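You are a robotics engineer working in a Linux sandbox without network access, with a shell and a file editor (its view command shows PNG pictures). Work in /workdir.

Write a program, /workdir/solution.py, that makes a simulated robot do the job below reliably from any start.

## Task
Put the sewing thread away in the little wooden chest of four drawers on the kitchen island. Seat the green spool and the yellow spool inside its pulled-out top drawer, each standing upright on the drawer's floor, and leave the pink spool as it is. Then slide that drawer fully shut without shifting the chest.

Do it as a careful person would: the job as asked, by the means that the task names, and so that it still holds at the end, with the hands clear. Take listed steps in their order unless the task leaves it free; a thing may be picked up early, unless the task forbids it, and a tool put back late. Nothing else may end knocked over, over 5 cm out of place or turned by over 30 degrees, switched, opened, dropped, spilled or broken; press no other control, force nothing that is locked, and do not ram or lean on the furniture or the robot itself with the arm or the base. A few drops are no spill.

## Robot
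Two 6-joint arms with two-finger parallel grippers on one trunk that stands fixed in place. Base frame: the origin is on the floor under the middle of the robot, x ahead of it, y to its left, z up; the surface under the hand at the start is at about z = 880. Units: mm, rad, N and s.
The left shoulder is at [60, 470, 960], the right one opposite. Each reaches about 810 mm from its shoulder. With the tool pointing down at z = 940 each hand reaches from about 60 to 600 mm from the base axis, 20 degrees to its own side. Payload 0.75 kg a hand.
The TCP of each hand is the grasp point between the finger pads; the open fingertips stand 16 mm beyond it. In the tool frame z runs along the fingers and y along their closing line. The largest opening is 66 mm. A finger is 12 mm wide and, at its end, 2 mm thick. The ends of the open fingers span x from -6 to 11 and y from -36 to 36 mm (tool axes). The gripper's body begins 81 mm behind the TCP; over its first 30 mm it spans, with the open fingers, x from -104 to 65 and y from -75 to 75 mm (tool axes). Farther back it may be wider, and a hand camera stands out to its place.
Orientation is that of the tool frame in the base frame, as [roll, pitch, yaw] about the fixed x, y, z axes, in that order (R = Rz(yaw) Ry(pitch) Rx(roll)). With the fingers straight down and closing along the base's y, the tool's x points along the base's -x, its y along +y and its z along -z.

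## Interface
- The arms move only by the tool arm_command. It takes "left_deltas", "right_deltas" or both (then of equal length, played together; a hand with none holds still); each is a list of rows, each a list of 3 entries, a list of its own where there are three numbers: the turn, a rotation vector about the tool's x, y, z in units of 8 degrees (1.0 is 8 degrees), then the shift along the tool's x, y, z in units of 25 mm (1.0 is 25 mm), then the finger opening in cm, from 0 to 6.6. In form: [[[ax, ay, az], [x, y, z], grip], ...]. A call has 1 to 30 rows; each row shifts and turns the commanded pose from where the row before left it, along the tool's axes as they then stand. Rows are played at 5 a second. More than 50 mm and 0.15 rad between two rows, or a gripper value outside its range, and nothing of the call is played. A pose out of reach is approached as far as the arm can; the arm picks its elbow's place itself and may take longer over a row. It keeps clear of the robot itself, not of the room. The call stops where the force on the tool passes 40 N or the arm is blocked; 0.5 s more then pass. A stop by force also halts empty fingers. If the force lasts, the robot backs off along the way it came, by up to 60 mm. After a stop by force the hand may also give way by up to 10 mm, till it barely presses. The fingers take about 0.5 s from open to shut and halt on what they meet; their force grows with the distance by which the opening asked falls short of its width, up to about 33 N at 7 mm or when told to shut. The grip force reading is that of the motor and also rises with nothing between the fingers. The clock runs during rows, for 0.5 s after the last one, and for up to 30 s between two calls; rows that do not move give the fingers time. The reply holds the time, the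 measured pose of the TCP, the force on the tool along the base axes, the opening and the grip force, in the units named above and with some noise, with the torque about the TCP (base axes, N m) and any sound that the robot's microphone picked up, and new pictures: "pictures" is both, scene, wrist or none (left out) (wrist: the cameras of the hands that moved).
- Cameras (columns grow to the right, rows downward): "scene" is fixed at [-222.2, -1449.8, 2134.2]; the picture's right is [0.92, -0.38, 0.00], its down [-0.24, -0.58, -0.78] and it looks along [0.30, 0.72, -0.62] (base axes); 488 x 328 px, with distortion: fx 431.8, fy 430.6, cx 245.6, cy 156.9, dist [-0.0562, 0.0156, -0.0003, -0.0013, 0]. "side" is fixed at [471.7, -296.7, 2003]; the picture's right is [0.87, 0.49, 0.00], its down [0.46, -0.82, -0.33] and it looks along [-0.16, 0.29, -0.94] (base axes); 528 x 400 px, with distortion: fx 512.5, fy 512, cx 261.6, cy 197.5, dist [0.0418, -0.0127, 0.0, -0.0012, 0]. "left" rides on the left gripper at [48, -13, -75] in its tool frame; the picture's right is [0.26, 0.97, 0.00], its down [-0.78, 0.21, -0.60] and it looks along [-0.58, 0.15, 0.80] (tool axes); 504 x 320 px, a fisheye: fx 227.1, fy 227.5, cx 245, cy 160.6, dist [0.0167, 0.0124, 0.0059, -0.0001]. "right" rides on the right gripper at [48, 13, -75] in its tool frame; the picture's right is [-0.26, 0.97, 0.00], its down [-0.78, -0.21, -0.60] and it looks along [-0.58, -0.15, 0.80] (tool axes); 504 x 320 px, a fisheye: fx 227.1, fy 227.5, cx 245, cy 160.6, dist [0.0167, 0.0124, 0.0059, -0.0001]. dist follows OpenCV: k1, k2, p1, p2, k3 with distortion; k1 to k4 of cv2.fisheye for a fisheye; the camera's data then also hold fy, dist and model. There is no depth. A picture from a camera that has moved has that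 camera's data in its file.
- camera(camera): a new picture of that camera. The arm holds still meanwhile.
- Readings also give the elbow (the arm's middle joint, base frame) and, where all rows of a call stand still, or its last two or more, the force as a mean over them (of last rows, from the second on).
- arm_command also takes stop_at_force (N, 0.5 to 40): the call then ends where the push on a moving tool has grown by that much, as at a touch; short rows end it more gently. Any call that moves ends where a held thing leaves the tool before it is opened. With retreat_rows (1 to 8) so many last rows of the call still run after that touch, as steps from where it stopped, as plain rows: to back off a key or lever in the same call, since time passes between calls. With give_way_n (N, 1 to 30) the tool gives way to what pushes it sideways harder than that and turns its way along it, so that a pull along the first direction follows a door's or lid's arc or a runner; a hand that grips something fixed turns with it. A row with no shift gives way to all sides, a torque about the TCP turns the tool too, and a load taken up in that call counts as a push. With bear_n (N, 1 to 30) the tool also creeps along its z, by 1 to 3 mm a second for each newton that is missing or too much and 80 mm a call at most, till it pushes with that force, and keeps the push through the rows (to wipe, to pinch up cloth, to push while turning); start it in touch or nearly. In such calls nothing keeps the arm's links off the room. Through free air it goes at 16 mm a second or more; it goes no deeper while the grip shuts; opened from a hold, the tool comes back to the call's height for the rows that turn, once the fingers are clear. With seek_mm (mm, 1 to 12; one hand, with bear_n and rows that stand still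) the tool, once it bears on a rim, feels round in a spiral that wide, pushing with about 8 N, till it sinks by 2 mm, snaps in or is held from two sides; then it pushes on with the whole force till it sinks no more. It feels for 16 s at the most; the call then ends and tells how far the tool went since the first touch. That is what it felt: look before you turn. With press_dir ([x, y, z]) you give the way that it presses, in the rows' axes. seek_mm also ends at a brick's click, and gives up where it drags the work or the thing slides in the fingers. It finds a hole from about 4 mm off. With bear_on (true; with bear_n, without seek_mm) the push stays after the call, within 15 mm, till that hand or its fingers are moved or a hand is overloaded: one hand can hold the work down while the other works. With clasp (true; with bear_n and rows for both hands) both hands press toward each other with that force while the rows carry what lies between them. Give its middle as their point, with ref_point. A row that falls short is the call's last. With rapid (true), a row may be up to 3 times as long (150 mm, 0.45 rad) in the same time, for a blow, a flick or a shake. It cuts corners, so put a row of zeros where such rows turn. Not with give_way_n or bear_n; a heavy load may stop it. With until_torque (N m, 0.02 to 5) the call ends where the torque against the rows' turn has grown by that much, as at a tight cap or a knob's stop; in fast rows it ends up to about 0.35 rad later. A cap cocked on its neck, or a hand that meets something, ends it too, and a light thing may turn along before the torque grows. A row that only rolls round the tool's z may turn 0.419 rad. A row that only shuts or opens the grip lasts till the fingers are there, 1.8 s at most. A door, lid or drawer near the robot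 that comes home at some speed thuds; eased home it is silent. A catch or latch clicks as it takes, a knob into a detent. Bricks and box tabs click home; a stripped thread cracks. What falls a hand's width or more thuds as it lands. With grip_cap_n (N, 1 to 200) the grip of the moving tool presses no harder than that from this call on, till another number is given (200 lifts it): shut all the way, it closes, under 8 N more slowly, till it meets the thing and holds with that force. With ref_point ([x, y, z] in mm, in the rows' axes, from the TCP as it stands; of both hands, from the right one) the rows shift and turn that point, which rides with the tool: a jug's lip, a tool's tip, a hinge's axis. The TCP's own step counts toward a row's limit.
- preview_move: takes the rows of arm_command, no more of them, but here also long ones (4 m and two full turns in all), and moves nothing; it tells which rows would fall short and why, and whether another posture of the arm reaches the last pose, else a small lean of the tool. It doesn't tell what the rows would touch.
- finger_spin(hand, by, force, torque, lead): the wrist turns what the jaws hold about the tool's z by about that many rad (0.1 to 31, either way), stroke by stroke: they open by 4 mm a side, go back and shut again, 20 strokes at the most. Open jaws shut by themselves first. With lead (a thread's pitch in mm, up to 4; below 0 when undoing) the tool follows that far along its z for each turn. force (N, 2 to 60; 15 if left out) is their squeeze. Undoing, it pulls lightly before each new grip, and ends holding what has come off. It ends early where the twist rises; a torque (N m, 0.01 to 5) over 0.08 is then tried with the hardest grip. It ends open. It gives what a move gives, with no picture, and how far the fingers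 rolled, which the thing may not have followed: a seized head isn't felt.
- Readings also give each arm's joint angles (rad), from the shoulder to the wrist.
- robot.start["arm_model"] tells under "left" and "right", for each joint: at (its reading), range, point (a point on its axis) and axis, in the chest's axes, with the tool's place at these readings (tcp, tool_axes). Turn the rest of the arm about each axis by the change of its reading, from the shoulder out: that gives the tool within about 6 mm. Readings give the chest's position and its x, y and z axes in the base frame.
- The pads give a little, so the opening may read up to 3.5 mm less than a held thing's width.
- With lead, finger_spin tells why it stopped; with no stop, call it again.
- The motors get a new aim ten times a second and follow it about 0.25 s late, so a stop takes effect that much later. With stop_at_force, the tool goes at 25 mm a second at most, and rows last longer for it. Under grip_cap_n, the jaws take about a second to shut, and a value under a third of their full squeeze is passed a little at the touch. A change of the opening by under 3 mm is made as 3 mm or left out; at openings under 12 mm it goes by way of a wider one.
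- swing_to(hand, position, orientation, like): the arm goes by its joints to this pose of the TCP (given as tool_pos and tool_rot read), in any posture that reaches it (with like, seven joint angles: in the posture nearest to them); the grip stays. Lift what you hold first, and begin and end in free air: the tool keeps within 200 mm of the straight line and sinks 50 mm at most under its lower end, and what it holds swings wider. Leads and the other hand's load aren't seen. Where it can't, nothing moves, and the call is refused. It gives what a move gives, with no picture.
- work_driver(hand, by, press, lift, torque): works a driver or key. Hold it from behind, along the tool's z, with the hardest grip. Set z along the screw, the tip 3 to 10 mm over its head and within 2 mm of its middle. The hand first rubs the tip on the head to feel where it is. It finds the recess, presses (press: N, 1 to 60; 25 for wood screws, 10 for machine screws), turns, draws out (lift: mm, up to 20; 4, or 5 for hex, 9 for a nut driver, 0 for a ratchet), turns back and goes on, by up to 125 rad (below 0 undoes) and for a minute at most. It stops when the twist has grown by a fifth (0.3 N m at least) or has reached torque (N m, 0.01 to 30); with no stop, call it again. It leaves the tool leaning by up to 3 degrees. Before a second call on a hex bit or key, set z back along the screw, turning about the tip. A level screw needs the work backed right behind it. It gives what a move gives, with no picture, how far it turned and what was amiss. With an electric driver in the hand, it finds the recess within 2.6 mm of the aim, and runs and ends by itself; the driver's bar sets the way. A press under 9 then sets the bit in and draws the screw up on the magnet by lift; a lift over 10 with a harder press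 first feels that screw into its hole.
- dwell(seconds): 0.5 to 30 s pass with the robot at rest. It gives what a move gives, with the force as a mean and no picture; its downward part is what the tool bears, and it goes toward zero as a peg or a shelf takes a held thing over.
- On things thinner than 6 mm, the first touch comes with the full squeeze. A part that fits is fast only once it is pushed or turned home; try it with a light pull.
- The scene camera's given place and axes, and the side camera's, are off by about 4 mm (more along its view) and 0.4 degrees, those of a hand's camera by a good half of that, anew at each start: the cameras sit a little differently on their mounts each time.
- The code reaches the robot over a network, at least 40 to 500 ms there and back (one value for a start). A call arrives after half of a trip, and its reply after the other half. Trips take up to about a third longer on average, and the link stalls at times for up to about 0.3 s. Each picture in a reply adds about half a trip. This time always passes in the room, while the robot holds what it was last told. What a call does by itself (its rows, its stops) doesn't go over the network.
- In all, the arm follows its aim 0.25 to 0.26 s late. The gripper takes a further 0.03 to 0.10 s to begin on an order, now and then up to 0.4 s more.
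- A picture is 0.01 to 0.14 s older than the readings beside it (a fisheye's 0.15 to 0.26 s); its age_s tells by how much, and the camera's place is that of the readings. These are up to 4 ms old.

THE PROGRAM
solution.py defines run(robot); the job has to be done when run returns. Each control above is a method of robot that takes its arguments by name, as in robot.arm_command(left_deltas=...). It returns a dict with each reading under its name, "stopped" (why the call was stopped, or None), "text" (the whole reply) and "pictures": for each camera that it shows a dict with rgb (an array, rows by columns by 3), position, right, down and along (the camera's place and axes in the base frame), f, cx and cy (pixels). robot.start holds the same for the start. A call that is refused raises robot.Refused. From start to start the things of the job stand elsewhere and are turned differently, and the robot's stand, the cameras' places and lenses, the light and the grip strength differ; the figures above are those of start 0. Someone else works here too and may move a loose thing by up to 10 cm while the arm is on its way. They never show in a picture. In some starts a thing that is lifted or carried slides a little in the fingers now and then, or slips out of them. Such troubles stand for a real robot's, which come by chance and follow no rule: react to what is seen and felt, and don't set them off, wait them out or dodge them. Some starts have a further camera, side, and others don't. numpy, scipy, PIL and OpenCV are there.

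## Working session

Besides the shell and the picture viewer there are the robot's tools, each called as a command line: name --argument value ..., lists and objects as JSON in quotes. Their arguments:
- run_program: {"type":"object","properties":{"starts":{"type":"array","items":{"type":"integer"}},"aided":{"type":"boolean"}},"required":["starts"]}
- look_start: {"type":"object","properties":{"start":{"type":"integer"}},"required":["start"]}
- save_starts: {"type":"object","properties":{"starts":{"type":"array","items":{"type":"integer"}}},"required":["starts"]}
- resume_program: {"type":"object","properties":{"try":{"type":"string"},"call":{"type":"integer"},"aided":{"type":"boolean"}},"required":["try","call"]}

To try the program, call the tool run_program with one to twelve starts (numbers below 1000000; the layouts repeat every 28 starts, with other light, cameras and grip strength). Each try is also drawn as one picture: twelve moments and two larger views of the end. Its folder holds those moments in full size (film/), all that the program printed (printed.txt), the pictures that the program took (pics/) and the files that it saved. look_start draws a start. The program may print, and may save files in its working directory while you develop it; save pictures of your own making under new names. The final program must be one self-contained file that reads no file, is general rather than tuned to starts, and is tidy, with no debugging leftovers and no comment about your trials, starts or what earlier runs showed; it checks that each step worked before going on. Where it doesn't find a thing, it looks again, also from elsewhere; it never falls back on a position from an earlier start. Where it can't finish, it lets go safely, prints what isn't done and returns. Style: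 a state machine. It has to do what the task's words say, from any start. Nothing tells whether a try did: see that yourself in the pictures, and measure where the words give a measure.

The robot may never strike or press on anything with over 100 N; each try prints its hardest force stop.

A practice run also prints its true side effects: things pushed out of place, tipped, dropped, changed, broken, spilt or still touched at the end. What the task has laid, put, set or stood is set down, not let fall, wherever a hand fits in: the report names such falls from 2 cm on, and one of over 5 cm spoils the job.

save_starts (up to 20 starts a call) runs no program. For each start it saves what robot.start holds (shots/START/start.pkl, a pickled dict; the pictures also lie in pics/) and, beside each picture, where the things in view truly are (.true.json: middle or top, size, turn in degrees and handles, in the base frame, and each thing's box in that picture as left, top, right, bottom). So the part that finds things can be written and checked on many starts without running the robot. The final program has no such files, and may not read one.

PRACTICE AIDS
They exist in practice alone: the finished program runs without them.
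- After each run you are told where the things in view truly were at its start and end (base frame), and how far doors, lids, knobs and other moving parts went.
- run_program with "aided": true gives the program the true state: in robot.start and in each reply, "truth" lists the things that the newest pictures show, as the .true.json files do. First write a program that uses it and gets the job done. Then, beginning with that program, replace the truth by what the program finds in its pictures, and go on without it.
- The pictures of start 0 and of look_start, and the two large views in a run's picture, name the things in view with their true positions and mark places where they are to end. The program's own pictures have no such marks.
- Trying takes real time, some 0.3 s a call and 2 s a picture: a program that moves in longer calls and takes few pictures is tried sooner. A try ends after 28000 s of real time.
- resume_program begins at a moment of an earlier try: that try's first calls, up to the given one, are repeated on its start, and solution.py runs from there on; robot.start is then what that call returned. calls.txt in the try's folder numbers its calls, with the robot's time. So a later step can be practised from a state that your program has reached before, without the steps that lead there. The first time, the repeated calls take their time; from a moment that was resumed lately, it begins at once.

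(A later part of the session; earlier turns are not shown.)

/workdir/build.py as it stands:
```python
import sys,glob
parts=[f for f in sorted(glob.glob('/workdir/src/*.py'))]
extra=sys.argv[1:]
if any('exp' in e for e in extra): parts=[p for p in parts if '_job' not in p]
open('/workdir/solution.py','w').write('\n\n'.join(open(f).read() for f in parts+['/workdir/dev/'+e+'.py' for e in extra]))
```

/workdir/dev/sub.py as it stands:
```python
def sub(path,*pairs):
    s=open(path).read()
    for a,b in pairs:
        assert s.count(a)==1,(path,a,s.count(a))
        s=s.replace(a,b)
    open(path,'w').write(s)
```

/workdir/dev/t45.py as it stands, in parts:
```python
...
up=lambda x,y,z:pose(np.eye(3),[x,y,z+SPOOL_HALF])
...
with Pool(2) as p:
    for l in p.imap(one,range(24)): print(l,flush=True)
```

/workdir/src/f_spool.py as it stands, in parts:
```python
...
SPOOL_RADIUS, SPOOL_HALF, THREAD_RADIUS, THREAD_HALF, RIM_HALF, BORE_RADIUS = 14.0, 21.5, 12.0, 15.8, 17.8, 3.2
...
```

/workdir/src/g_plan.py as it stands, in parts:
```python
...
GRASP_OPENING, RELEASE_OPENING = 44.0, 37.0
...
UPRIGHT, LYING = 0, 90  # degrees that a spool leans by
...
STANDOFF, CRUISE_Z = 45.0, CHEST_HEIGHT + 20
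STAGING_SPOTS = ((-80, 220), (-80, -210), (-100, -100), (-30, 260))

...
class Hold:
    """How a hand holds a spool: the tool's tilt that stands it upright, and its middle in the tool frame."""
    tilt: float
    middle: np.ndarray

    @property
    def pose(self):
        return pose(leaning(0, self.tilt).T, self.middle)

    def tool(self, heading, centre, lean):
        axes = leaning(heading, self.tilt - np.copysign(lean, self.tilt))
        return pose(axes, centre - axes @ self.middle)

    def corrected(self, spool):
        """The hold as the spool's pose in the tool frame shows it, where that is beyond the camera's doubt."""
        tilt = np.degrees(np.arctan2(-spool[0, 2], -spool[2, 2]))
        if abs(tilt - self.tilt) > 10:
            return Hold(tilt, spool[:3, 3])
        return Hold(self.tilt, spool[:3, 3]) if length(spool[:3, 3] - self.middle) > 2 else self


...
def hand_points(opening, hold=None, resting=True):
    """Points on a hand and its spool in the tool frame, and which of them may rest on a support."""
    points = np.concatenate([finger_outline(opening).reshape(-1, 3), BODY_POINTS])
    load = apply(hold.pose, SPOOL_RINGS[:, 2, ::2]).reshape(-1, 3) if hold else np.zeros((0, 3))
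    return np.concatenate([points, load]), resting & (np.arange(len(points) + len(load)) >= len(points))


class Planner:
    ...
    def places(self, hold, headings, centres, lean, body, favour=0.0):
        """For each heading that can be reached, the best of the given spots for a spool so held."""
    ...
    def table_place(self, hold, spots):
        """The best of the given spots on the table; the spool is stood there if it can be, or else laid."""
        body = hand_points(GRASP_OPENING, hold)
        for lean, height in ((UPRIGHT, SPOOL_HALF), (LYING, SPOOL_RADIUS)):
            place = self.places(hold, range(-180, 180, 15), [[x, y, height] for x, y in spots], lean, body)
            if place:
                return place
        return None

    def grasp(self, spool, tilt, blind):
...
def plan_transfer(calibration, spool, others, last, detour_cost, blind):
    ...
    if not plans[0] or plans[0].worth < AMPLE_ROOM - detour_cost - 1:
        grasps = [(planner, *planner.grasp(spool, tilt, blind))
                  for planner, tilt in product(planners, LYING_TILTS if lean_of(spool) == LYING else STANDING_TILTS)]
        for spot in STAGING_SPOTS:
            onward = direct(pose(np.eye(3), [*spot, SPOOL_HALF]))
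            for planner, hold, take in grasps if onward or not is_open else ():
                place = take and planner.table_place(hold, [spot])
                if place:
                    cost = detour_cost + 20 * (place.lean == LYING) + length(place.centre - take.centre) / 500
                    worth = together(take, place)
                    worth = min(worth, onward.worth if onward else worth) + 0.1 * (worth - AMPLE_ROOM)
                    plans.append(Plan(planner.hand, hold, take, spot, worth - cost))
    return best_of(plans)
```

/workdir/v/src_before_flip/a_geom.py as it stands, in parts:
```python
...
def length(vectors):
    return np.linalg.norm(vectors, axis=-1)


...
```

```bash
cd /workdir; export OMP_NUM_THREADS=1 OPENBLAS_NUM_THREADS=1; python3 build.py; python3 - <<'E'
import sys; sys.path.insert(0,'dev')
from sub import sub
sub('src/g_plan.py',('''        """The best of the given spots on the table; the spool is stood there if it can be, or else laid."""
        body = hand_points(GRASP_OPENING, hold)
        for lean, height in ((UPRIGHT, SPOOL_HALF), (LYING, SPOOL_RADIUS)):
            place = self.places(hold, range(-180, 180, 15), [[x, y, height] for x, y in spots], lean, body)
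            if place:
                return place
        return None
''','''        """The best of the given spots on the table.

        The spool is stood there if it can be. Or else it is laid with its top toward the arm, to be stood up next.
        """
        body, around = hand_points(GRASP_OPENING, hold), np.arange(-180, 180, 15)
        inward = around[np.cos(np.radians(around - INWARD[self.hand])) * np.sign(hold.tilt) > 0.8]
        return (self.places(hold, around, [[x, y, SPOOL_HALF] for x, y in spots], UPRIGHT, body)
                or self.places(hold, inward, [[x, y, SPOOL_RADIUS] for x, y in spots], LYING, body))
'''),('''STAGING_SPOTS = ''','''INWARD = {"left": 150, "right": -150}  # the heading from the table to each shoulder
STAGING_SPOTS = '''))
E
cd dev; timeout 570 python3 t45.py
```

```text
0 (-71,-162) head |r t-135 h60 r12>(-80, -210) h0 LAID |r t45 h180 r5>(-80, -210) h60  ok 7s
1 (51,-283) top-67 |r t45 h-67 r5>(-80, -210) h15  ok 6s
2 (-66,-171) top36 |r t105 h36 r4>(-80, -210) h-180 LAID |r t45 h-180 r5>(-80, -210) h60  ok 6s
3 (-77,-235) top-146 |r t-90 h33 r5>(-80, -210) h30 LAID |r t-90 h30 r5>(-80, -210) h30 LAID |r t-90 h30 r5>(-80, -210) h30 LAID |r t-90 h30 r5>(-80, -210) h30 LAID |r t-90 h30 r5>(-80, -210) h30 LAID LOOP
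4 (-27,170) head |l t-135 h-20 r12>(-80, 220) h0 LAID |l t45 h180 r5>(-80, 220) h-60  ok 8s
5 (25,-197) top-160 |r t45 h-160 r5>(-100, -100) h75  ok 4s
6 (-58,208) top175 |l t45 h175 r5>(-80, 220) h-15  ok 6s
7 (41,189) top-71 |l t-135 h108 r5>(-80, 220) h-15 LAID |l t45 h165 r5>(-80, 220) h-15  ok 8s
8 (57,-262) head |r t-135 h0 r12>(-80, -210) h0 LAID |r t45 h180 r5>(-80, -210) h60  ok 7s
9 (-68,-261) top77 |r t-135 h257 r5>(-80, -210) h0 LAID |r t45 h180 r5>(-80, -210) h30  ok 9s
10 (-82,179) top4 |l t80 h4 r3>(-30, 260) h120 LAID |l t45 h119 r5>(-30, 260) h-45  ok 8s
11 (-30,163) top-126 |l t-135 h53 r5>(-80, 220) h-15 LAID |l t45 h165 r5>(-80, 220) h-30  ok 9s
12 (50,-183) head |r t-135 h40 r12>(-80, -210) h0 LAID |r t45 h180 r5>(-80, -210) h60  ok 7s
13 (33,-193) top-152 |r t50 h-152 r5>(-80, -210) h-30  ok 4s
14 (-55,-271) top50 |r t90 h50 r5>(-80, -210) h-180 LAID |r t45 h-180 r5>(-80, -210) h30  ok 9s
15 (26,-165) top25 |r t-135 h205 r5>(-80, -210) h0 LAID |r t45 h180 r5>(-100, -100) h75  ok 7s
16 (-42,205) head |l t-135 h-50 r12>(-80, 220) h0 LAID |l t45 h180 r5>(-80, 220) h-15  ok 8s
17 (-91,-207) top-102 |r t45 h-102 r5>(-100, -100) h75  ok 5s
18 (9,170) top169 |l t45 h169 r4>(-30, 260) h-15  ok 3s
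19 (46,-167) top-68 |r t45 h-68 r5>(-80, -210) h60  ok 4s
20 (-36,227) head NONE
21 (-10,-171) top47 |r t110 h47 r4>(-80, -210) h-180 LAID |r t45 h-180 r5>(-80, -210) h30  ok 8s
22 (-84,244) top-14 |l t45 h-14 r5>(-80, 220) h-15  ok 5s
23 (-4,-174) top55 |r t-130 h235 r5>(-80, -210) h0 LAID |r t45 h180 r5>(-80, -210) h30  ok 8s
```

```bash
cd /workdir; export OMP_NUM_THREADS=1 OPENBLAS_NUM_THREADS=1; python3 - <<'E'
import sys; sys.path.insert(0,'dev')
from sub import sub
sub('src/g_plan.py',('''        """The best of the given spots on the table.

        The spool is stood there if it can be. Or else it is laid with its top toward the arm, to be stood up next.
        """
        body, around = hand_points(GRASP_OPENING, hold), np.arange(-180, 180, 15)
        inward = around[np.cos(np.radians(around - INWARD[self.hand])) * np.sign(hold.tilt) > 0.8]
        return (self.places(hold, around, [[x, y, SPOOL_HALF] for x, y in spots], UPRIGHT, body)
                or self.places(hold, inward, [[x, y, SPOOL_RADIUS] for x, y in spots], LYING, body))
''','''        """The best of the given spots on the table. The spool is stood there if it can be, or else laid."""
        body, around = hand_points(GRASP_OPENING, hold), range(-180, 180, 15)
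        for lean, headings in ((UPRIGHT, around), (LYING, [hold.inward]), (LYING, around)):
            centres = [[x, y, SPOOL_RADIUS if lean == LYING else SPOOL_HALF] for x, y in spots]
            place = self.places(hold, headings, centres, lean, body)
            if place:
                return place
        return None
'''),('''INWARD = {"left": 150, "right": -150}  # the heading from the table to each shoulder
''',''),('''    def tool(self, heading, centre, lean):
''','''    @property
    def inward(self):
        """The heading that lays the spool with its top toward the robot, from where it is easily stood up."""
        return 180 if self.tilt > 0 else 0

    def tool(self, heading, centre, lean):
'''),('''                    cost = detour_cost + 20 * (place.lean == LYING) + length(place.centre - take.centre) / 500
''','''                    regrasps = 0 if place.lean == UPRIGHT else 1 if place.heading == hold.inward else 2
                    cost = detour_cost + 20 * regrasps + length(place.centre - take.centre) / 500
'''))
E
cd dev; sed -i 's/range(24)/range(int(sys.argv[1]),int(sys.argv[2]))/' t45.py; timeout 570 python3 t45.py 0 64
```

```text
0 (-71,-162) head |r t-135 h60 r12>(-80, -210) h0 LAID |r t45 h180 r5>(-80, -210) h60  ok 8s
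1 (51,-283) top-67 |r t45 h-67 r5>(-80, -210) h15  ok 6s
2 (-66,-171) top36 |r t105 h36 r4>(-80, -210) h180 LAID |r t45 h180 r5>(-80, -210) h60  ok 7s
3 (-77,-235) top-146 |r t-90 h33 r5>(-80, -210) h0 LAID |r t45 h180 r5>(-80, -210) h60  ok 7s
4 (-27,170) head |l t-135 h-20 r12>(-80, 220) h0 LAID |l t45 h180 r5>(-80, 220) h-60  ok 8s
5 (25,-197) top-160 |r t45 h-160 r5>(-100, -100) h75  ok 4s
6 (-58,208) top175 |l t45 h175 r5>(-80, 220) h-15  ok 6s
7 (41,189) top-71 |l t-135 h108 r5>(-80, 220) h0 LAID |l t45 h180 r5>(-80, 220) h-15  ok 8s
8 (57,-262) head |r t-135 h0 r12>(-80, -210) h0 LAID |r t45 h180 r5>(-80, -210) h60  ok 8s
9 (-68,-261) top77 |r t-135 h257 r5>(-80, -210) h0 LAID |r t45 h180 r5>(-80, -210) h30  ok 11s
10 (-82,179) top4 |l t80 h4 r3>(-80, 220) h180 LAID |l t45 h180 r5>(-80, 220) h-60  ok 8s
11 (-30,163) top-126 |l t-135 h53 r5>(-80, 220) h0 LAID |l t45 h180 r5>(-80, 220) h-30  ok 10s
12 (50,-183) head |r t-135 h40 r12>(-80, -210) h0 LAID |r t45 h180 r5>(-80, -210) h60  ok 8s
13 (33,-193) top-152 |r t50 h-152 r5>(-80, -210) h-30  ok 4s
14 (-55,-271) top50 |r t90 h50 r5>(-80, -210) h180 LAID |r t45 h180 r5>(-80, -210) h30  ok 10s
15 (26,-165) top25 |r t-135 h205 r5>(-80, -210) h0 LAID |r t45 h180 r5>(-100, -100) h75  ok 8s
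16 (-42,205) head |l t-135 h-50 r12>(-80, 220) h0 LAID |l t45 h180 r5>(-80, 220) h-15  ok 8s
17 (-91,-207) top-102 |r t45 h-102 r5>(-100, -100) h75  ok 5s
18 (9,170) top169 |l t45 h169 r4>(-30, 260) h-15  ok 4s
19 (46,-167) top-68 |r t45 h-68 r5>(-80, -210) h60  ok 4s
20 (-36,227) head |l t-135 h-20 r12>(-80, 220) h15 LAID |l t45 h-165 r5>(-80, 220) h-60  ok 8s
21 (-10,-171) top47 |r t110 h47 r4>(-80, -210) h180 LAID |r t45 h180 r5>(-80, -210) h30  ok 10s
22 (-84,244) top-14 |l t45 h-14 r5>(-80, 220) h-15  ok 5s
23 (-4,-174) top55 |r t-130 h235 r5>(-80, -210) h0 LAID |r t45 h180 r5>(-80, -210) h30  ok 10s
24 (-47,225) head |l t-135 h-30 r12>(-30, 260) h0 LAID |l t45 h180 r5>(-30, 260) h-60  ok 10s
25 (-119,-207) top-179 |r t45 h-179 r5>(-80, -210) h60  ok 5s
26 (-77,-252) top112 |r t45 h112 r5>(-80, -210) h60  ok 5s
27 (-63,202) top155 |l t55 h155 r5>(-80, 220) h-120  ok 6s
28 (39,164) head |l t-135 h-40 r12>(-80, 220) h0 LAID |l t45 h180 r5>(-80, 220) h-60  ok 9s
29 (-28,-194) top-133 |r t45 h-133 r5>(-80, -210) h60  ok 4s
30 (-42,-237) top101 |r t45 h101 r5>(-80, -210) h60  ok 7s
31 (-107,221) top63 |l t45 h63 r5>(-80, 220) h-60  ok 5s
32 (-16,-201) head |r t-135 h10 r12>(-80, -210) h0 LAID |r t45 h180 r5>(-80, -210) h60  ok 8s
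33 (-17,193) top31 |l t45 h31 r5>(-30, 260) h-15  ok 4s
34 (36,-244) top-5 |r t50 h-5 r5>(-80, -210) h105  ok 6s
35 (-37,283) top-145 |l t45 h-145 r5>(-30, 260) h-60  ok 7s
36 (-48,-212) head |r t-135 h20 r12>(-80, -210) h0 LAID |r t45 h180 r5>(-80, -210) h60  ok 10s
37 (0,-251) top-65 |r t45 h-65 r5>(-80, -210) h30  ok 6s
38 (-75,-242) top155 |r t45 h155 r5>(-80, -210) h15  ok 6s
39 (-22,199) top28 |l t45 h28 r5>(-30, 260) h-15  ok 5s
40 (4,-167) head |r t-135 h50 r12>(-100, -100) h165 LAID |r t-135 h165 r5>(-80, -210) h0 LAID |r t45 h180 r5>(-100, -100) h75  ok 11s
41 (18,267) top125 |l t45 h125 r5>(-30, 260) h-45  ok 6s
42 (-41,-250) top-146 |r t55 h-146 r5>(-80, -210) h135  ok 5s
43 (-112,269) top31 |l t45 h31 r5>(-80, 220) h-15  ok 5s
44 (-73,285) head |l t-135 h-20 r12>(-80, 220) h15 LAID |l t45 h-165 r5>(-80, 220) h-60  ok 7s
45 (-24,265) top3 |l t50 h3 r5>(-30, 260) h-105  ok 5s
46 (-106,240) top156 |l t-90 h336 r5>(-30, 260) h0 LAID |l t45 h180 r5>(-30, 260) h-45  ok 9s
47 (15,-173) top168 NONE
48 (-12,250) head |l t-135 h-50 r12>(-30, 260) h0 LAID |l t45 h180 r5>(-30, 260) h-60  ok 10s
49 (-13,-241) top56 |r t-135 h236 r5>(-80, -210) h0 LAID |r t45 h180 r5>(-80, -210) h15  ok 10s
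50 (30,286) top-94 |l t-135 h85 r5>(-30, 260) h0 LAID |l t45 h180 r5>(-30, 260) h-45  ok 9s
51 (-64,-188) top103 |r t-135 h283 r5>(-80, -210) h0 LAID |r t45 h180 r5>(-80, -210) h30  ok 10s
52 (-16,-160) head |r t-135 h50 r12>(-80, -210) h0 LAID |r t45 h180 r5>(-80, -210) h60  ok 8s
53 (9,281) top-142 |l t45 h-142 r5>(-30, 260) h-15  ok 5s
54 (-26,235) top-148 |l t45 h-148 r5>(-30, 260) h-60  ok 6s
55 (36,-189) top-2 NONE
56 (-116,254) head |l t-135 h-70 r12>(-30, 260) h0 LAID |l t45 h180 r5>(-30, 260) h0  ok 11s
57 (-35,204) top-38 |l t95 h-38 r5>(-80, 220) h180 LAID |l t45 h180 r5>(-80, 220) h-60  ok 10s
58 (38,187) top124 |l t45 h124 r5>(-30, 260) h-15  ok 4s
59 (28,209) top-112 |l t-135 h67 r5>(-80, 220) h0 LAID |l t45 h180 r5>(-80, 220) h-15  ok 8s
60 (-115,288) head |l t-135 h-30 r12>(-30, 260) h0 LAID |l t45 h180 r5>(-30, 260) h-60  ok 9s
61 (18,-252) top-23 |r t45 h-23 r5>(-80, -210) h15  ok 6s
62 (14,197) top69 |l t45 h69 r5>(-30, 260) h-60  ok 5s
63 (58,225) top-107 |l t-135 h72 r5>(-30, 260) h0 LAID |l t45 h180 r5>(-30, 260) h-60  ok 10s
```

```bash
cd /workdir; python3 build.py hook drop; ls runs | tail -8; cat tr.sh
```

```text
018_start3015
018_start3016
018_start3028
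019_start4017
019_start4018
019_start4019
019_start4020
019_start4021
#!/bin/bash
# tr.sh run from_pattern lines
grep -v -e '== choose' -e '  pink' runs/$1/trace.txt | sed 's/\[1,58,101\]//; s/   */ /g; s/the force on the tool passed.*/FORCE/' | sed -n "/$2/,\$p" | head -${3:-40} | cut -c1-120
```

run_program --starts '[4018,4020,4022,4023]' --aided true

```text
start 4018: the program ran to its end; ended at 356 s after 185 calls; force stops 0; side effects: none; picture: runs/020_start4018/film.png
truly, at the start (base frame, mm): thread spool middle [344.0, -367.0, 901.0], turned -130.0 degrees; thread drawer top [381.0, 0.0, 959.0], turned -90.0 degrees; thread spool middle [386.0, 196.0, 901.0], turned -116.0 degrees; thread drawer middle [357.0, 0.0, 976.0], slid to 112.0 (shut 0.0, open 112.0); thread spool middle [421.0, 8.0, 981.0], turned -180.0 degrees; buttons drawer middle [469.0, -100.0, 976.0], slid to 0.0 (shut 0.0, open 112.0); coins drawer middle [469.0, -100.0, 911.0], slid to 0.0 (shut 0.0, open 112.0); pegs drawer middle [469.0, 0.0, 911.0], slid to 0.0 (shut 0.0, open 112.0); little sewing chest middle [500.0, -50.0, 953.0], turned -90.0 degrees; ice dish middle [400.0, 350.0, 898.0], turned 90.0 degrees; seasoning top drawer middle [388.0, 170.0, 729.0], slid to 0.0 (shut 0.0, open 276.0); tableware top drawer middle [390.0, -270.0, 748.0], slid to 0.0 (shut 0.0, open 276.0); noodle bowl middle [645.0, -250.0, 921.0], turned 90.0 degrees; lettuce heart middle [644.0, -227.0, 898.0], turned 83.0 degrees; lettuce heart middle [644.0, -262.0, 899.0], turned 89.0 degrees; yuzu half middle [680.0, 82.0, 902.0], turned 90.0 degrees
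truly, at the end (base frame, mm): thread spool middle [487.0, 4.0, 981.0], turned -63.0 degrees; thread spool middle [446.0, 1.0, 981.0], turned -76.0 degrees; thread drawer middle [469.0, 0.0, 976.0], slid to 0.0 (shut 0.0, open 112.0); ice dish middle [400.0, 350.0, 898.0], turned 90.0 degrees; white radish piece middle [400.0, 500.0, 930.0], turned 90.0 degrees; vacuum pump middle [388.0, 650.0, 1039.0], slid to -0.0 (shut 0.0, open 34.0); buttons drawer middle [469.0, -100.0, 976.0], slid to 0.0 (shut 0.0, open 112.0); vacuum keeper lid middle [402.0, 650.0, 975.0], turned to -0.0 degrees (shut 0.0, open 100.0); tableware top drawer middle [390.0, -270.0, 748.0], slid to 0.0 (shut 0.0, open 276.0); coins drawer middle [469.0, -100.0, 911.0], slid to 0.0 (shut 0.0, open 112.0); pegs drawer middle [469.0, 0.0, 911.0], slid to 0.0 (shut 0.0, open 112.0)
truly, parts that move: thread drawer slides from 0 (shut) to 112 (open) mm: 112 at the start, -0 to 112 on the way, 0 at the end; buttons drawer slides from 0 (shut) to 112 (open) mm: 0 at the start, 0 to 0 on the way, 0 at the end; coins drawer slides from 0 (shut) to 112 (open) mm: 0 at the start, 0 to 0 on the way, 0 at the end; pegs drawer slides from 0 (shut) to 112 (open) mm: 0 at the start, 0 to 0 on the way, 0 at the end; seasoning top drawer slides from 0 (shut) to 276 (open) mm: 0 at the start, 0 to 0 on the way, 0 at the end; tableware top drawer slides from 0 (shut) to 276 (open) mm: 0 at the start, 0 to 0 on the way, 0 at the end; vacuum pump slides from 0 (shut) to 34 (open) mm: -0 at the start, -0 to -0 on the way, -0 at the end; vacuum keeper lid turns from 0 (shut) to 100 (open) degrees: -0 at the start, -0 to -0 on the way, -0 at the end
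Stopped in 'carry': slipped
Stopped in 'carry': stopped in row 3 (right hand): the held thing left the tool; the commanded pose is now the measured one
Done: both spools stand in the drawer, and it is shut.
surv reac gras carr reco sear reac gras carr reco sear reac reac gras carr set_ rele veri sear reac gras carr set_ rele veri reac gras carr set_ rele veri reac gras carr set_ rele veri insp meet push ease ease ease with fini

start 4020: the program ran to its end; ended at 202 s after 114 calls; force stops 0; side effects: none; picture: runs/020_start4020/film.png
truly, at the start (base frame, mm): thread spool middle [449.0, -308.0, 901.0], turned 140.0 degrees; thread drawer top [381.0, 0.0, 959.0], turned -90.0 degrees; thread spool middle [324.0, 46.0, 901.0], turned -1.0 degrees; thread drawer middle [357.0, 0.0, 976.0], slid to 112.0 (shut 0.0, open 112.0); thread spool middle [421.0, 8.0, 981.0], turned -180.0 degrees; buttons drawer middle [469.0, -100.0, 976.0], slid to 0.0 (shut 0.0, open 112.0); coins drawer middle [469.0, -100.0, 911.0], slid to 0.0 (shut 0.0, open 112.0); pegs drawer middle [469.0, 0.0, 911.0], slid to 0.0 (shut 0.0, open 112.0); little sewing chest middle [500.0, -50.0, 953.0], turned -90.0 degrees; ice dish middle [400.0, 350.0, 898.0], turned 90.0 degrees; seasoning top drawer middle [388.0, 170.0, 729.0], slid to 0.0 (shut 0.0, open 276.0); tableware top drawer middle [390.0, -270.0, 748.0], slid to 0.0 (shut 0.0, open 276.0); lettuce heart middle [644.0, -227.0, 898.0], turned 83.0 degrees; noodle bowl middle [645.0, -250.0, 921.0], turned 90.0 degrees; lettuce heart middle [644.0, -262.0, 899.0], turned 89.0 degrees; yuzu half middle [680.0, 82.0, 902.0], turned 90.0 degrees
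truly, at the end (base frame, mm): thread spool middle [483.0, 4.0, 981.0], turned 169.0 degrees; thread spool middle [449.0, 0.0, 981.0], turned 110.0 degrees; thread drawer middle [469.0, 0.0, 976.0], slid to -0.0 (shut 0.0, open 112.0); ice dish middle [400.0, 350.0, 898.0], turned 90.0 degrees; white radish piece middle [400.0, 500.0, 930.0], turned 90.0 degrees; vacuum pump middle [388.0, 650.0, 1039.0], slid to -0.0 (shut 0.0, open 34.0); buttons drawer middle [469.0, -100.0, 976.0], slid to 0.0 (shut 0.0, open 112.0); vacuum keeper lid middle [402.0, 650.0, 975.0], turned to -0.0 degrees (shut 0.0, open 100.0); tableware top drawer middle [390.0, -270.0, 748.0], slid to 0.0 (shut 0.0, open 276.0); coins drawer middle [469.0, -100.0, 911.0], slid to 0.0 (shut 0.0, open 112.0); pegs drawer middle [469.0, 0.0, 911.0], slid to 0.0 (shut 0.0, open 112.0); release valve button middle [424.0, 672.0, 981.0], slid to -0.0 (shut 0.0, open 3.0); vacuum keeper middle [400.0, 650.0, 923.0], turned 90.0 degrees
truly, parts that move: thread drawer slides from 0 (shut) to 112 (open) mm: 112 at the start, -0 to 112 on the way, -0 at the end; buttons drawer slides from 0 (shut) to 112 (open) mm: 0 at the start, 0 to 0 on the way, 0 at the end; coins drawer slides from 0 (shut) to 112 (open) mm: 0 at the start, 0 to 0 on the way, 0 at the end; pegs drawer slides from 0 (shut) to 112 (open) mm: 0 at the start, 0 to 0 on the way, 0 at the end; seasoning top drawer slides from 0 (shut) to 276 (open) mm: 0 at the start, 0 to 0 on the way, 0 at the end; tableware top drawer slides from 0 (shut) to 276 (open) mm: 0 at the start, 0 to 0 on the way, 0 at the end; tableware second drawer slides from 0 (shut) to 276 (open) mm: 0 at the start, 0 to 0 on the way, 0 at the end; vacuum pump slides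 from 0 (shut) to 34 (open) mm: -0 at the start, -0 to -0 on the way, -0 at the end
Stopped in 'set_down': slipped
Done: both spools stand in the drawer, and it is shut.
surv reac reac gras carr set_ rele veri sear reac gras carr set_ reco sear reac gras carr set_ rele veri insp meet push ease ease ease with fini

start 4022: the program ran to its end; ended at 153 s after 94 calls; force stops 0; side effects: none; picture: runs/020_start4022/film.png
truly, at the start (base frame, mm): thread spool middle [488.0, -181.0, 901.0], turned -47.0 degrees; thread drawer top [381.0, 50.0, 959.0], turned -90.0 degrees; thread spool middle [386.0, 221.0, 901.0], turned -116.0 degrees; thread drawer middle [357.0, 50.0, 976.0], slid to 112.0 (shut 0.0, open 112.0); thread spool middle [421.0, 58.0, 981.0], turned -180.0 degrees; buttons drawer middle [469.0, -50.0, 976.0], slid to 0.0 (shut 0.0, open 112.0); ice dish middle [400.0, 400.0, 898.0], turned 90.0 degrees; pegs drawer middle [469.0, 50.0, 911.0], slid to 0.0 (shut 0.0, open 112.0); coins drawer middle [469.0, -50.0, 911.0], slid to 0.0 (shut 0.0, open 112.0); little sewing chest middle [500.0, 0.0, 953.0], turned -90.0 degrees; seasoning top drawer middle [388.0, 220.0, 729.0], slid to 0.0 (shut 0.0, open 276.0); white radish piece middle [400.0, 550.0, 930.0], turned 90.0 degrees; pickling cucumber middle [671.0, 299.0, 903.0], turned 90.0 degrees; mandarin half middle [680.0, 188.0, 902.0], turned 90.0 degrees; pickling cucumber middle [671.0, 344.0, 903.0], turned 82.0 degrees; small plate middle [680.0, 160.0, 891.0], turned 90.0 degrees
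truly, at the end (base frame, mm): thread spool middle [487.0, 66.0, 981.0], turned -27.0 degrees; thread spool middle [447.0, 50.0, 981.0], turned -78.0 degrees; thread drawer middle [470.0, 50.0, 976.0], slid to -0.0 (shut 0.0, open 112.0); ice dish middle [400.0, 400.0, 898.0], turned 90.0 degrees; white radish piece middle [400.0, 550.0, 930.0], turned 90.0 degrees; vacuum pump middle [388.0, 700.0, 1039.0], slid to -0.0 (shut 0.0, open 34.0); buttons drawer middle [469.0, -50.0, 976.0], slid to 0.0 (shut 0.0, open 112.0); tableware top drawer middle [390.0, -220.0, 748.0], slid to 0.0 (shut 0.0, open 276.0); vacuum keeper lid middle [402.0, 700.0, 975.0], turned to -0.0 degrees (shut 0.0, open 100.0); coins drawer middle [469.0, -50.0, 911.0], slid to 0.0 (shut 0.0, open 112.0); pegs drawer middle [470.0, 50.0, 911.0], slid to 0.0 (shut 0.0, open 112.0); thread spool middle [534.0, 58.0, 981.0], turned 180.0 degrees
truly, parts that move: thread drawer slides from 0 (shut) to 112 (open) mm: 112 at the start, -0 to 112 on the way, -0 at the end; buttons drawer slides from 0 (shut) to 112 (open) mm: 0 at the start, 0 to 0 on the way, 0 at the end; pegs drawer slides from 0 (shut) to 112 (open) mm: 0 at the start, 0 to 0 on the way, 0 at the end; coins drawer slides from 0 (shut) to 112 (open) mm: 0 at the start, 0 to 0 on the way, 0 at the end; seasoning top drawer slides from 0 (shut) to 276 (open) mm: 0 at the start, 0 to 0 on the way, 0 at the end; tableware top drawer slides from 0 (shut) to 276 (open) mm: 0 at the start, 0 to 0 on the way, 0 at the end; vacuum pump slides from 0 (shut) to 34 (open) mm: -0 at the start, -0 to -0 on the way, -0 at the end; vacuum keeper lid turns from 0 (shut) to 100 (open) degrees: -0 at the start, -0 to -0 on the way, -0 at the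 end
Stopped in 'carry': slipped
Done: both spools stand in the drawer, and it is shut.
surv reac gras carr set_ rele veri reac gras carr reco carr set_ rele veri insp meet push ease ease ease with fini

start 4023: the program ran to its end; ended at 363 s after 172 calls; force stops 0; side effects: thread spool tipped; thread spool was dropped, not set down; picture: runs/020_start4023/film.png
truly, at the start (base frame, mm): thread spool middle [343.0, -108.0, 901.0], turned -95.0 degrees; thread drawer top [381.0, 100.0, 959.0], turned -90.0 degrees; thread spool middle [429.0, 265.0, 901.0], turned -58.0 degrees; thread drawer middle [357.0, 100.0, 976.0], slid to 112.0 (shut 0.0, open 112.0); thread spool middle [421.0, 108.0, 981.0], turned -180.0 degrees; buttons drawer middle [469.0, 0.0, 976.0], slid to 0.0 (shut 0.0, open 112.0); pegs drawer middle [469.0, 100.0, 911.0], slid to 0.0 (shut 0.0, open 112.0); coins drawer middle [469.0, 0.0, 911.0], slid to 0.0 (shut 0.0, open 112.0); ice dish middle [400.0, 450.0, 898.0], turned 90.0 degrees; little sewing chest middle [500.0, 50.0, 953.0], turned -90.0 degrees; seasoning top drawer middle [388.0, 270.0, 729.0], slid to 0.0 (shut 0.0, open 276.0); mandarin half middle [680.0, 238.0, 902.0], turned 90.0 degrees; pickling cucumber middle [671.0, 349.0, 903.0], turned 90.0 degrees; white radish piece middle [400.0, 600.0, 930.0], turned 90.0 degrees; yuzu half middle [680.0, 182.0, 902.0], turned 90.0 degrees; small plate middle [680.0, 210.0, 891.0], turned 90.0 degrees
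truly, at the end (base frame, mm): thread spool middle [374.0, 73.0, 981.0], turned -115.0 degrees; thread drawer top [381.0, 100.0, 959.0], turned -90.0 degrees; thread spool middle [363.0, 117.0, 985.0], turned -28.0 degrees; thread drawer middle [357.0, 100.0, 976.0], slid to 112.0 (shut 0.0, open 112.0); ice dish middle [400.0, 450.0, 898.0], turned 90.0 degrees; white radish piece middle [400.0, 600.0, 930.0], turned 90.0 degrees; thread spool middle [421.0, 108.0, 981.0], turned -180.0 degrees; buttons drawer middle [469.0, 0.0, 976.0], slid to 0.0 (shut 0.0, open 112.0); vacuum keeper lid middle [402.0, 750.0, 975.0], turned to -0.0 degrees (shut 0.0, open 100.0); tableware top drawer middle [390.0, -170.0, 748.0], slid to 0.0 (shut 0.0, open 276.0); pegs drawer middle [469.0, 100.0, 911.0], slid to 0.0 (shut 0.0, open 112.0); coins drawer middle [469.0, 0.0, 911.0], slid to 0.0 (shut 0.0, open 112.0); seasoning top drawer middle [388.0, 270.0, 729.0], slid to 0.0 (shut 0.0, open 276.0)
truly, parts that move: thread drawer slides from 0 (shut) to 112 (open) mm: 112 at the start, 112 to 112 on the way, 112 at the end; buttons drawer slides from 0 (shut) to 112 (open) mm: 0 at the start, 0 to 0 on the way, 0 at the end; pegs drawer slides from 0 (shut) to 112 (open) mm: 0 at the start, 0 to 0 on the way, 0 at the end; coins drawer slides from 0 (shut) to 112 (open) mm: 0 at the start, 0 to 0 on the way, 0 at the end; seasoning top drawer slides from 0 (shut) to 276 (open) mm: 0 at the start, 0 to 0 on the way, 0 at the end; tableware top drawer slides from 0 (shut) to 276 (open) mm: 0 at the start, 0 to 0 on the way, 0 at the end; vacuum keeper lid turns from 0 (shut) to 100 (open) degrees: -0 at the start, -0 to -0 on the way, -0 at the end; tableware second drawer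 slides from 0 (shut) to 276 (open) mm: 0 at the start, 0 to 0 on the way, 0 at the end
Stopped in 'carry': slipped
Not done, as the step 'choose' fails again and again: the yellow spool is not seated; the drawer is not shut.
surv reac gras carr set_ rele veri reac gras carr reco sear insp sear insp sear insp sear insp sear insp sear insp sear insp sear insp sear insp sear insp sear insp sear insp sear insp sear insp give fini
```

```bash
cd /workdir; ./tr.sh 020_start4018 'DROP PLAN' 130
```

```text
DROP PLAN {'n': 2, 'colour': 'green', 'share': 0.89101398469937, 'seen': 0, 'done': False}
 move c1 r [-190. -340. 250.] err [-1.5 -0. -0.8] 0.5
 move c2 l [-150. 110. 260.] err [-1.1 1.3 -1.4] 0.5
 v0 c3 l ok 274/329 s112.6 [-76,-317,21] [-34,246,21] 
 yellow [-35.5 246.1 21.5] 0.80 0.20
 move c4 l [-130. 290. 210.] err [ 0.4 -2.7 0.7] 0.3
 v1 c5 l ok 148/186 s113.6 [-76,-317,21] [-34,246,21] 
 yellow [-34.8 246.2 21.4] 0.89 0.12
 move c6 l [-190. 340. 250.] err [-0.1 1. -0.9] 0.7
 move c7 r [-150. -270. 220.] err [ 0.9 -1.2 -0.2] 0.5
 v2 c8 r ok 80/83 s113.4 [-76,-317,21] [-34,246,21] 
 green [ -75.9 -318.8 21.5] 1.07 -0.05
 move c9 r [-130. -170. 190.] err [-3.2 -1.5 -0.9] 0.6
 v3 c10 r ok 311/400 s113.4 [-76,-317,21] [-34,246,21] 
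 green [ -75.5 -316.6 21.4] 1.10 -0.09
== reach green c10
 move c11 r [ -74. -316. 86.] err [2.7 1. 2.3] 0.6
 v4 c12 r no 0/0 s113.4 [-76,-317,21] [-34,246,21] 
 green [ -77.3 -318.6 21.5] 1.10 -0.08
 plan right tilt 15 h20 room 12.0 None worth 10.0
== grasp green c12
 move c13 r [ -76. -318. 86.] err [-0.5 1.2 -2.2] 0.4
 move c14 r [ -76. -318. 56.] err [1. 0.5 2.3] 0.5
 move c15 r [ -76. -318. 41.] err [ 0.4 0.2 -2.4] 0.5
 move c16 r [ -76. -318. 41.] err [-1.8 -0.6 -2.1] 0.6
 move c17 r [ -76. -318. 41.] err [0.5 0.3 0.8] 0.2
 v5 c18 r no 0/0 s113.4 [-76,-317,21] [-34,246,21] 
 green [ -77.7 -318.2 21.4] 1.17 -0.17
 v6 c20 r no 0/0 s113.4 [-75,-317,22] [-34,246,21] 
 held [ -77.8 -318.2 23.1] t2 in tool [10.4 -0.2 19.2] 13 0.95 0.06 op 25.1
== carry green c20
 move c21 r [ -73. -316. 89.] err [-1.9 -1.3 -2.6] 0.6
 move c22 r [ -73. -316. 192.] err [0.2 1.8 0.3] 0.2
DROPPED [ -73.3 -314.6 193.5]
== recover green c23
 move c26 r [ -73. -314. 193.] err [-0. -0.1 -0.1] 0.0
 move c27 r [ -73. -314. 193.] err [-0.1 -0.9 -0.4] 0.2
== search green c27
 move c28 r [-150. -270. 220.] err [-0.2 -0.9 -0.2] 0.2
 v7 c30 r ok 151/176 s113.3 [-100,-339,14]t90 [-34,246,21] 
 green [ -99.9 -338.3 13.9] LYING [0.7 0.7] 0.87 0.23
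 top -> [0.7 0.7 0. ]
 move c31 r [-130. -400. 240.] err [0.8 1.8 1.6] 0.6
 v8 c32 r ok 67/95 s113.3 [-100,-339,14]t90 [-34,246,21] 
 green [-100.6 -339.2 13.9] LYING [0.7 0.7] 0.88 0.22
 top -> [0.7 0.7 0. ]
== reach green c32
 move c33 r [ -95. -334. 62.] err [ 1. -1.2 -1.4] 0.3
 v9 c34 r no 0/0 s113.3 [-100,-339,14]t90 [-34,246,21] 
 green [-102.9 -339.8 13.9] LYING [0.7 0.7] 0.89 0.21
 top -> [0.7 0.7 0. ]
 plan right tilt 45 h43 room 5.7 (-80, -210) worth 0.4
== grasp green c34
 move c35 r [ -97. -334. 62.] err [ 0.9 0.3 -0.3] 0.4
 move c36 r [ -97. -334. 32.] err [-0.7 -1.7 1.8] 0.3
 move c37 r [ -97. -334. 17.] err [-0.5 1.8 -0.6] 0.4
 move c38 r [ -97. -334. 17.] err [-0.4 -0.4 -1.3] 0.5
 move c39 r [ -97. -334. 17.] err [ 0.6 -0.5 0.5] 0.1
 v10 c40 r no 0/0 s113.3 [-100,-339,14]t90 [-34,246,21] 
 green [-102.6 -340.4 13.8] LYING [0.7 0.7] 0.89 0.21
 top -> [0.7 0.7 0. ]
 v11 c42 r no 0/0 s113.3 [-101,-339,14]t90 [-34,246,21] 
 held [-101.3 -339.1 14.1] t81 in tool [2. 0.1 8.6] 36 0.97 0.03 op 21.9
== carry green c42
 move c43 r [ -96. -334. 64.] err [-0.5 0.5 0.4] 0.2
STOP 44 stopped in row 3 (right hand): the held thing left the tool; the commanded pose is now the measured one
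== recover green c44
 move c47 r [ -96. -335. 137.] err [-0.7 0.2 -0.3] 0.3
 move c48 r [ -96. -335. 176.] err [ 0.1 -0.3 -3. ] 0.3
== search green c48
 move c49 r [-150. -270. 220.] err [ 0.2 0.1 -1.9] 0.8
 v12 c51 r ok 139/163 s113.3 [-126,-362,21]t180 [-34,246,21] 
 green [-126.2 -362.1 21.5] 0.78 0.34
== reach green c51
 move c52 r [-125. -362. 86.] err [-2.6 1.8 0.4] 0.7
 v13 c53 r no 0/0 s113.3 [-126,-362,21]t180 [-34,246,21] 
 green [-127.1 -362.7 21.4] 0.90 0.20
 top -> [ 0. 0. -1.]
 plan right tilt 15 h10 room 12.0 None worth 10.0
== reach green c53
 move c54 r [-130. -361. 86.] err [ 1.3 -0.7 0.4] 0.3
 v14 c55 r no 0/0 s113.3 [-126,-362,21]t180 [-34,246,21] 
 green [-129.1 -361.6 21.4] 0.94 0.09
 top -> [ 0. 0. -1.]
 plan right tilt -135 h-40 room 12.0 (-80, -210) worth -19.8
== grasp green c55
 move c56 r [-132. -360. 86.] err [ 0.9 -0.3 -1.4] 0.2
 move c57 r [-132. -360. 56.] err [-1. 1.3 1. ] 0.2
 move c58 r [-132. -360. 41.] err [ 0.9 -0.9 0.3] 0.4
 move c59 r [-132. -360. 41.] err [ 0. -0.5 -0.7] 0.5
 v15 c60 r no 0/0 s113.3 [-126,-362,21]t180 [-34,246,21] 
 green [-127.4 -362.7 20.9] 0.89 0.11
 top -> [ 0. 0. -1.]
 v16 c62 r no 0/0 s113.3 [-127,-364,22]t180 [-34,246,21] 
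 held [-129.4 -363.9 21.7] t172 in tool [ 9.5 -0.2 15.3] -142 0.95 0.05 op 25.4
== carry green c62
 move c63 r [-132. -361. 84.] err [ 0.3 0.3 -0.6] 0.6
 move c64 r [-132. -361. 206.] err [ 0. -2.1 -0.1] 0.2
 move c66 r [ -61. -210. 189.] err [-26.5 -11.5 -3. ] 18.2
 place h 0 [ -80. -210. 14.] LAID room 5.7 spare 79
== set_down green c66
 v17 c67 r no 0/0 s113.3 [-105,-221,179]t101 [-34,246,21] 
 held [-103.7 -221. 179.6] t109 in tool [ 9.8 -0.1 14.8] -142 0.96 0.04 op 25.4
 move c68 r [ -61. -210. 67.] err [-0.5 -0.2 0.4] 0.1
 v18 c69 r no 0/0 s113.3 [-80,-210,63]t90 [-34,246,21] 
 held [ -78.7 -210.3 64.2] t97 in tool [ 9.9 -0.1 14.7] -142 0.96 0.04 op 25.4
 move c70 r [ -61. -210. 33.] err [ 0.3 -0.5 0.2] 0.5
 v19 c71 r no 0/0 s113.3 [-80,-210,29]t90 [-34,246,21] 
 held [ -77.9 -210.4 30.1] t97 in tool [ 9.9 -0.1 14.6] -142 0.96 0.04 op 25.4
 move c72 r [ -61. -210. 22.] err [-0.4 0.9 0.8] 0.2
 v20 c73 r no 0/0 s113.3 [-80,-209,19]t89 [-34,246,21] 
 held [ -78.6 -209.2 19.8] t97 in tool [ 9.9 -0.1 14.5] -142 0.96 0.04 op 25.4
 move c74 r [ -61. -210. 17.] err [0.1 0.3 1.2] 0.2
 v21 c75 r no 0/0 s113.3 [-80,-209,14]t89 [-34,246,21] 
 held [ -78.1 -209.9 15.3] t97 in tool [ 9.9 -0.1 14.4] -142 0.96 0.04 op 25.4
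 move c76 r [ -61. -210. 17.] err [0.1 0.3 1.2] 0.5
 v22 c77 r no 0/0 s113.3 [-80,-209,14]t89 [-34,246,21] 
 held [ -78.1 -209.7 15.3] t97 in tool [ 9.9 -0.1 14.5] -142 0.96 0.04 op 25.4
== release green c77
 move c79 r [ -61. -210. 63.] err [ 1.7 -2.1 -3.1] 0.8
== verify green c79
 v23 c81 r no 0/0 s113.3 [-80,-214,14]t90 [-34,246,21] 
 green [ -80.4 -214.6 13.9] LYING [1. 0.] 0.89 0.21
 top -> [-1. -0. -0.]
== search green c81
 move c82 r [-150. -270. 220.] err [-2.4 0.2 -3.7] 0.4
 v24 c84 r ok 153/183 s113.3 [-80,-214,14]t90 [-34,246,21] 
 green [ -79.8 -215. 14. ] LYING [1. 0.] 0.89 0.21
 top -> [-1. -0. -0.]
 move c85 r [-130. -170. 190.] err [ 0.9 -1. 1.3] 0.2
```

```bash
cd /workdir; ./tr.sh 020_start4023 'DROPPED' 45
```

```text
DROPPED [-54. 84.6 206.5]
== recover yellow c54
 move c57 l [-54. 85. 206.] err [-0.1 -0. -0.1] 0.0
 move c58 l [-54. 85. 206.] err [ 0.1 -0.3 1. ] 0.1
== search yellow c58
 move c59 l [-70. 70. 200.] err [ 0.8 0.9 -3.9] 0.8
 v16 c61 l ok 396/443 s111.9 [-46,23,101] [-57,67,105]t39 
 move c62 l [-190. 340. 250.] err [-0.9 -1.1 -1.5] 1.6
 move c63 r [-90. -40. 200.] err [ 1.3 -0.4 -1.3] 0.7
 v17 c64 r ok 294/379 s112.1 [-46,23,101] [-57,67,105]t39 
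 yellow [-51.7 77.3 101.2] 0.66 0.35
== inspect yellow c64
 move c65 r [-190. -340. 250.] err [ 0.4 -1. -1. ] 0.6
 move c66 l [-70. 70. 200.] err [ 0.7 3.3 -3.3] 1.1
 v18 c67 l ok 394/442 s112.2 [-46,23,101] [-57,67,105]t39 
 bore [-47.3 34.4 101. ] -> [ 1.8 -9.4 0. ] c0.5
== search yellow c67
 move c68 l [-70. 70. 200.] err [-0.1 -1.4 -1.6] 0.2
 v19 c69 l ok 391/443 s112.2 [-46,23,101] [-57,67,105]t39 
 move c70 l [-190. 340. 250.] err [ 0.1 0.6 -0.4] 0.7
 move c71 r [-90. -40. 200.] err [ 0.6 -0.6 -1.6] 0.6
 v20 c72 r ok 295/377 s112.2 [-46,23,101] [-57,67,105]t39 
 yellow [-51.7 76.9 101.2] 0.68 0.33
== inspect yellow c72
 move c73 r [-190. -340. 250.] err [ 1.4 0.4 -0.5] 0.5
 move c74 l [-70. 70. 200.] err [ 0.8 2.1 -1.2] 0.7
 v21 c75 l ok 398/444 s112.2 [-46,23,101] [-57,67,105]t39 
 bore [-47.4 34.4 101. ] -> [ 1.9 -9.4 0. ] c0.5
== search yellow c75
 move c76 l [-70. 70. 200.] err [ 0.4 -1.7 1.5] 0.2
 v22 c77 l ok 405/448 s112.3 [-46,23,101] [-57,67,105]t39 
 move c78 l [-190. 340. 250.] err [-0.3 0.7 -2.2] 0.6
 move c79 r [-90. -40. 200.] err [ 1.6 -0.7 -1.1] 0.4
 v23 c80 r ok 296/380 s112.3 [-46,23,101] [-57,67,105]t39 
 yellow [-52.2 77.1 101.3] 0.67 0.34
== inspect yellow c80
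 move c81 r [-190. -340. 250.] err [-0.2 0.3 -0.2] 0.5
 move c82 l [-70. 70. 200.] err [ 2.9 2.4 -1. ] 0.7
 v24 c83 l ok 396/443 s112.3 [-46,23,101] [-57,67,105]t39 
 bore [-47.5 34.4 101. ] -> [ 1.9 -9.4 0. ] c0.5
== search yellow c83
 move c84 l [-70. 70. 200.] err [ 0.7 -1. -2.7] 0.4
 v25 c85 l ok 397/443 s112.3 [-46,23,101] [-57,67,105]t39 
 move c86 l [-190. 340. 250.] err [-2. -0.3 0.3] 0.7
 move c87 r [-90. -40. 200.] err [-0.1 -0.4 -1.4] 0.7
```

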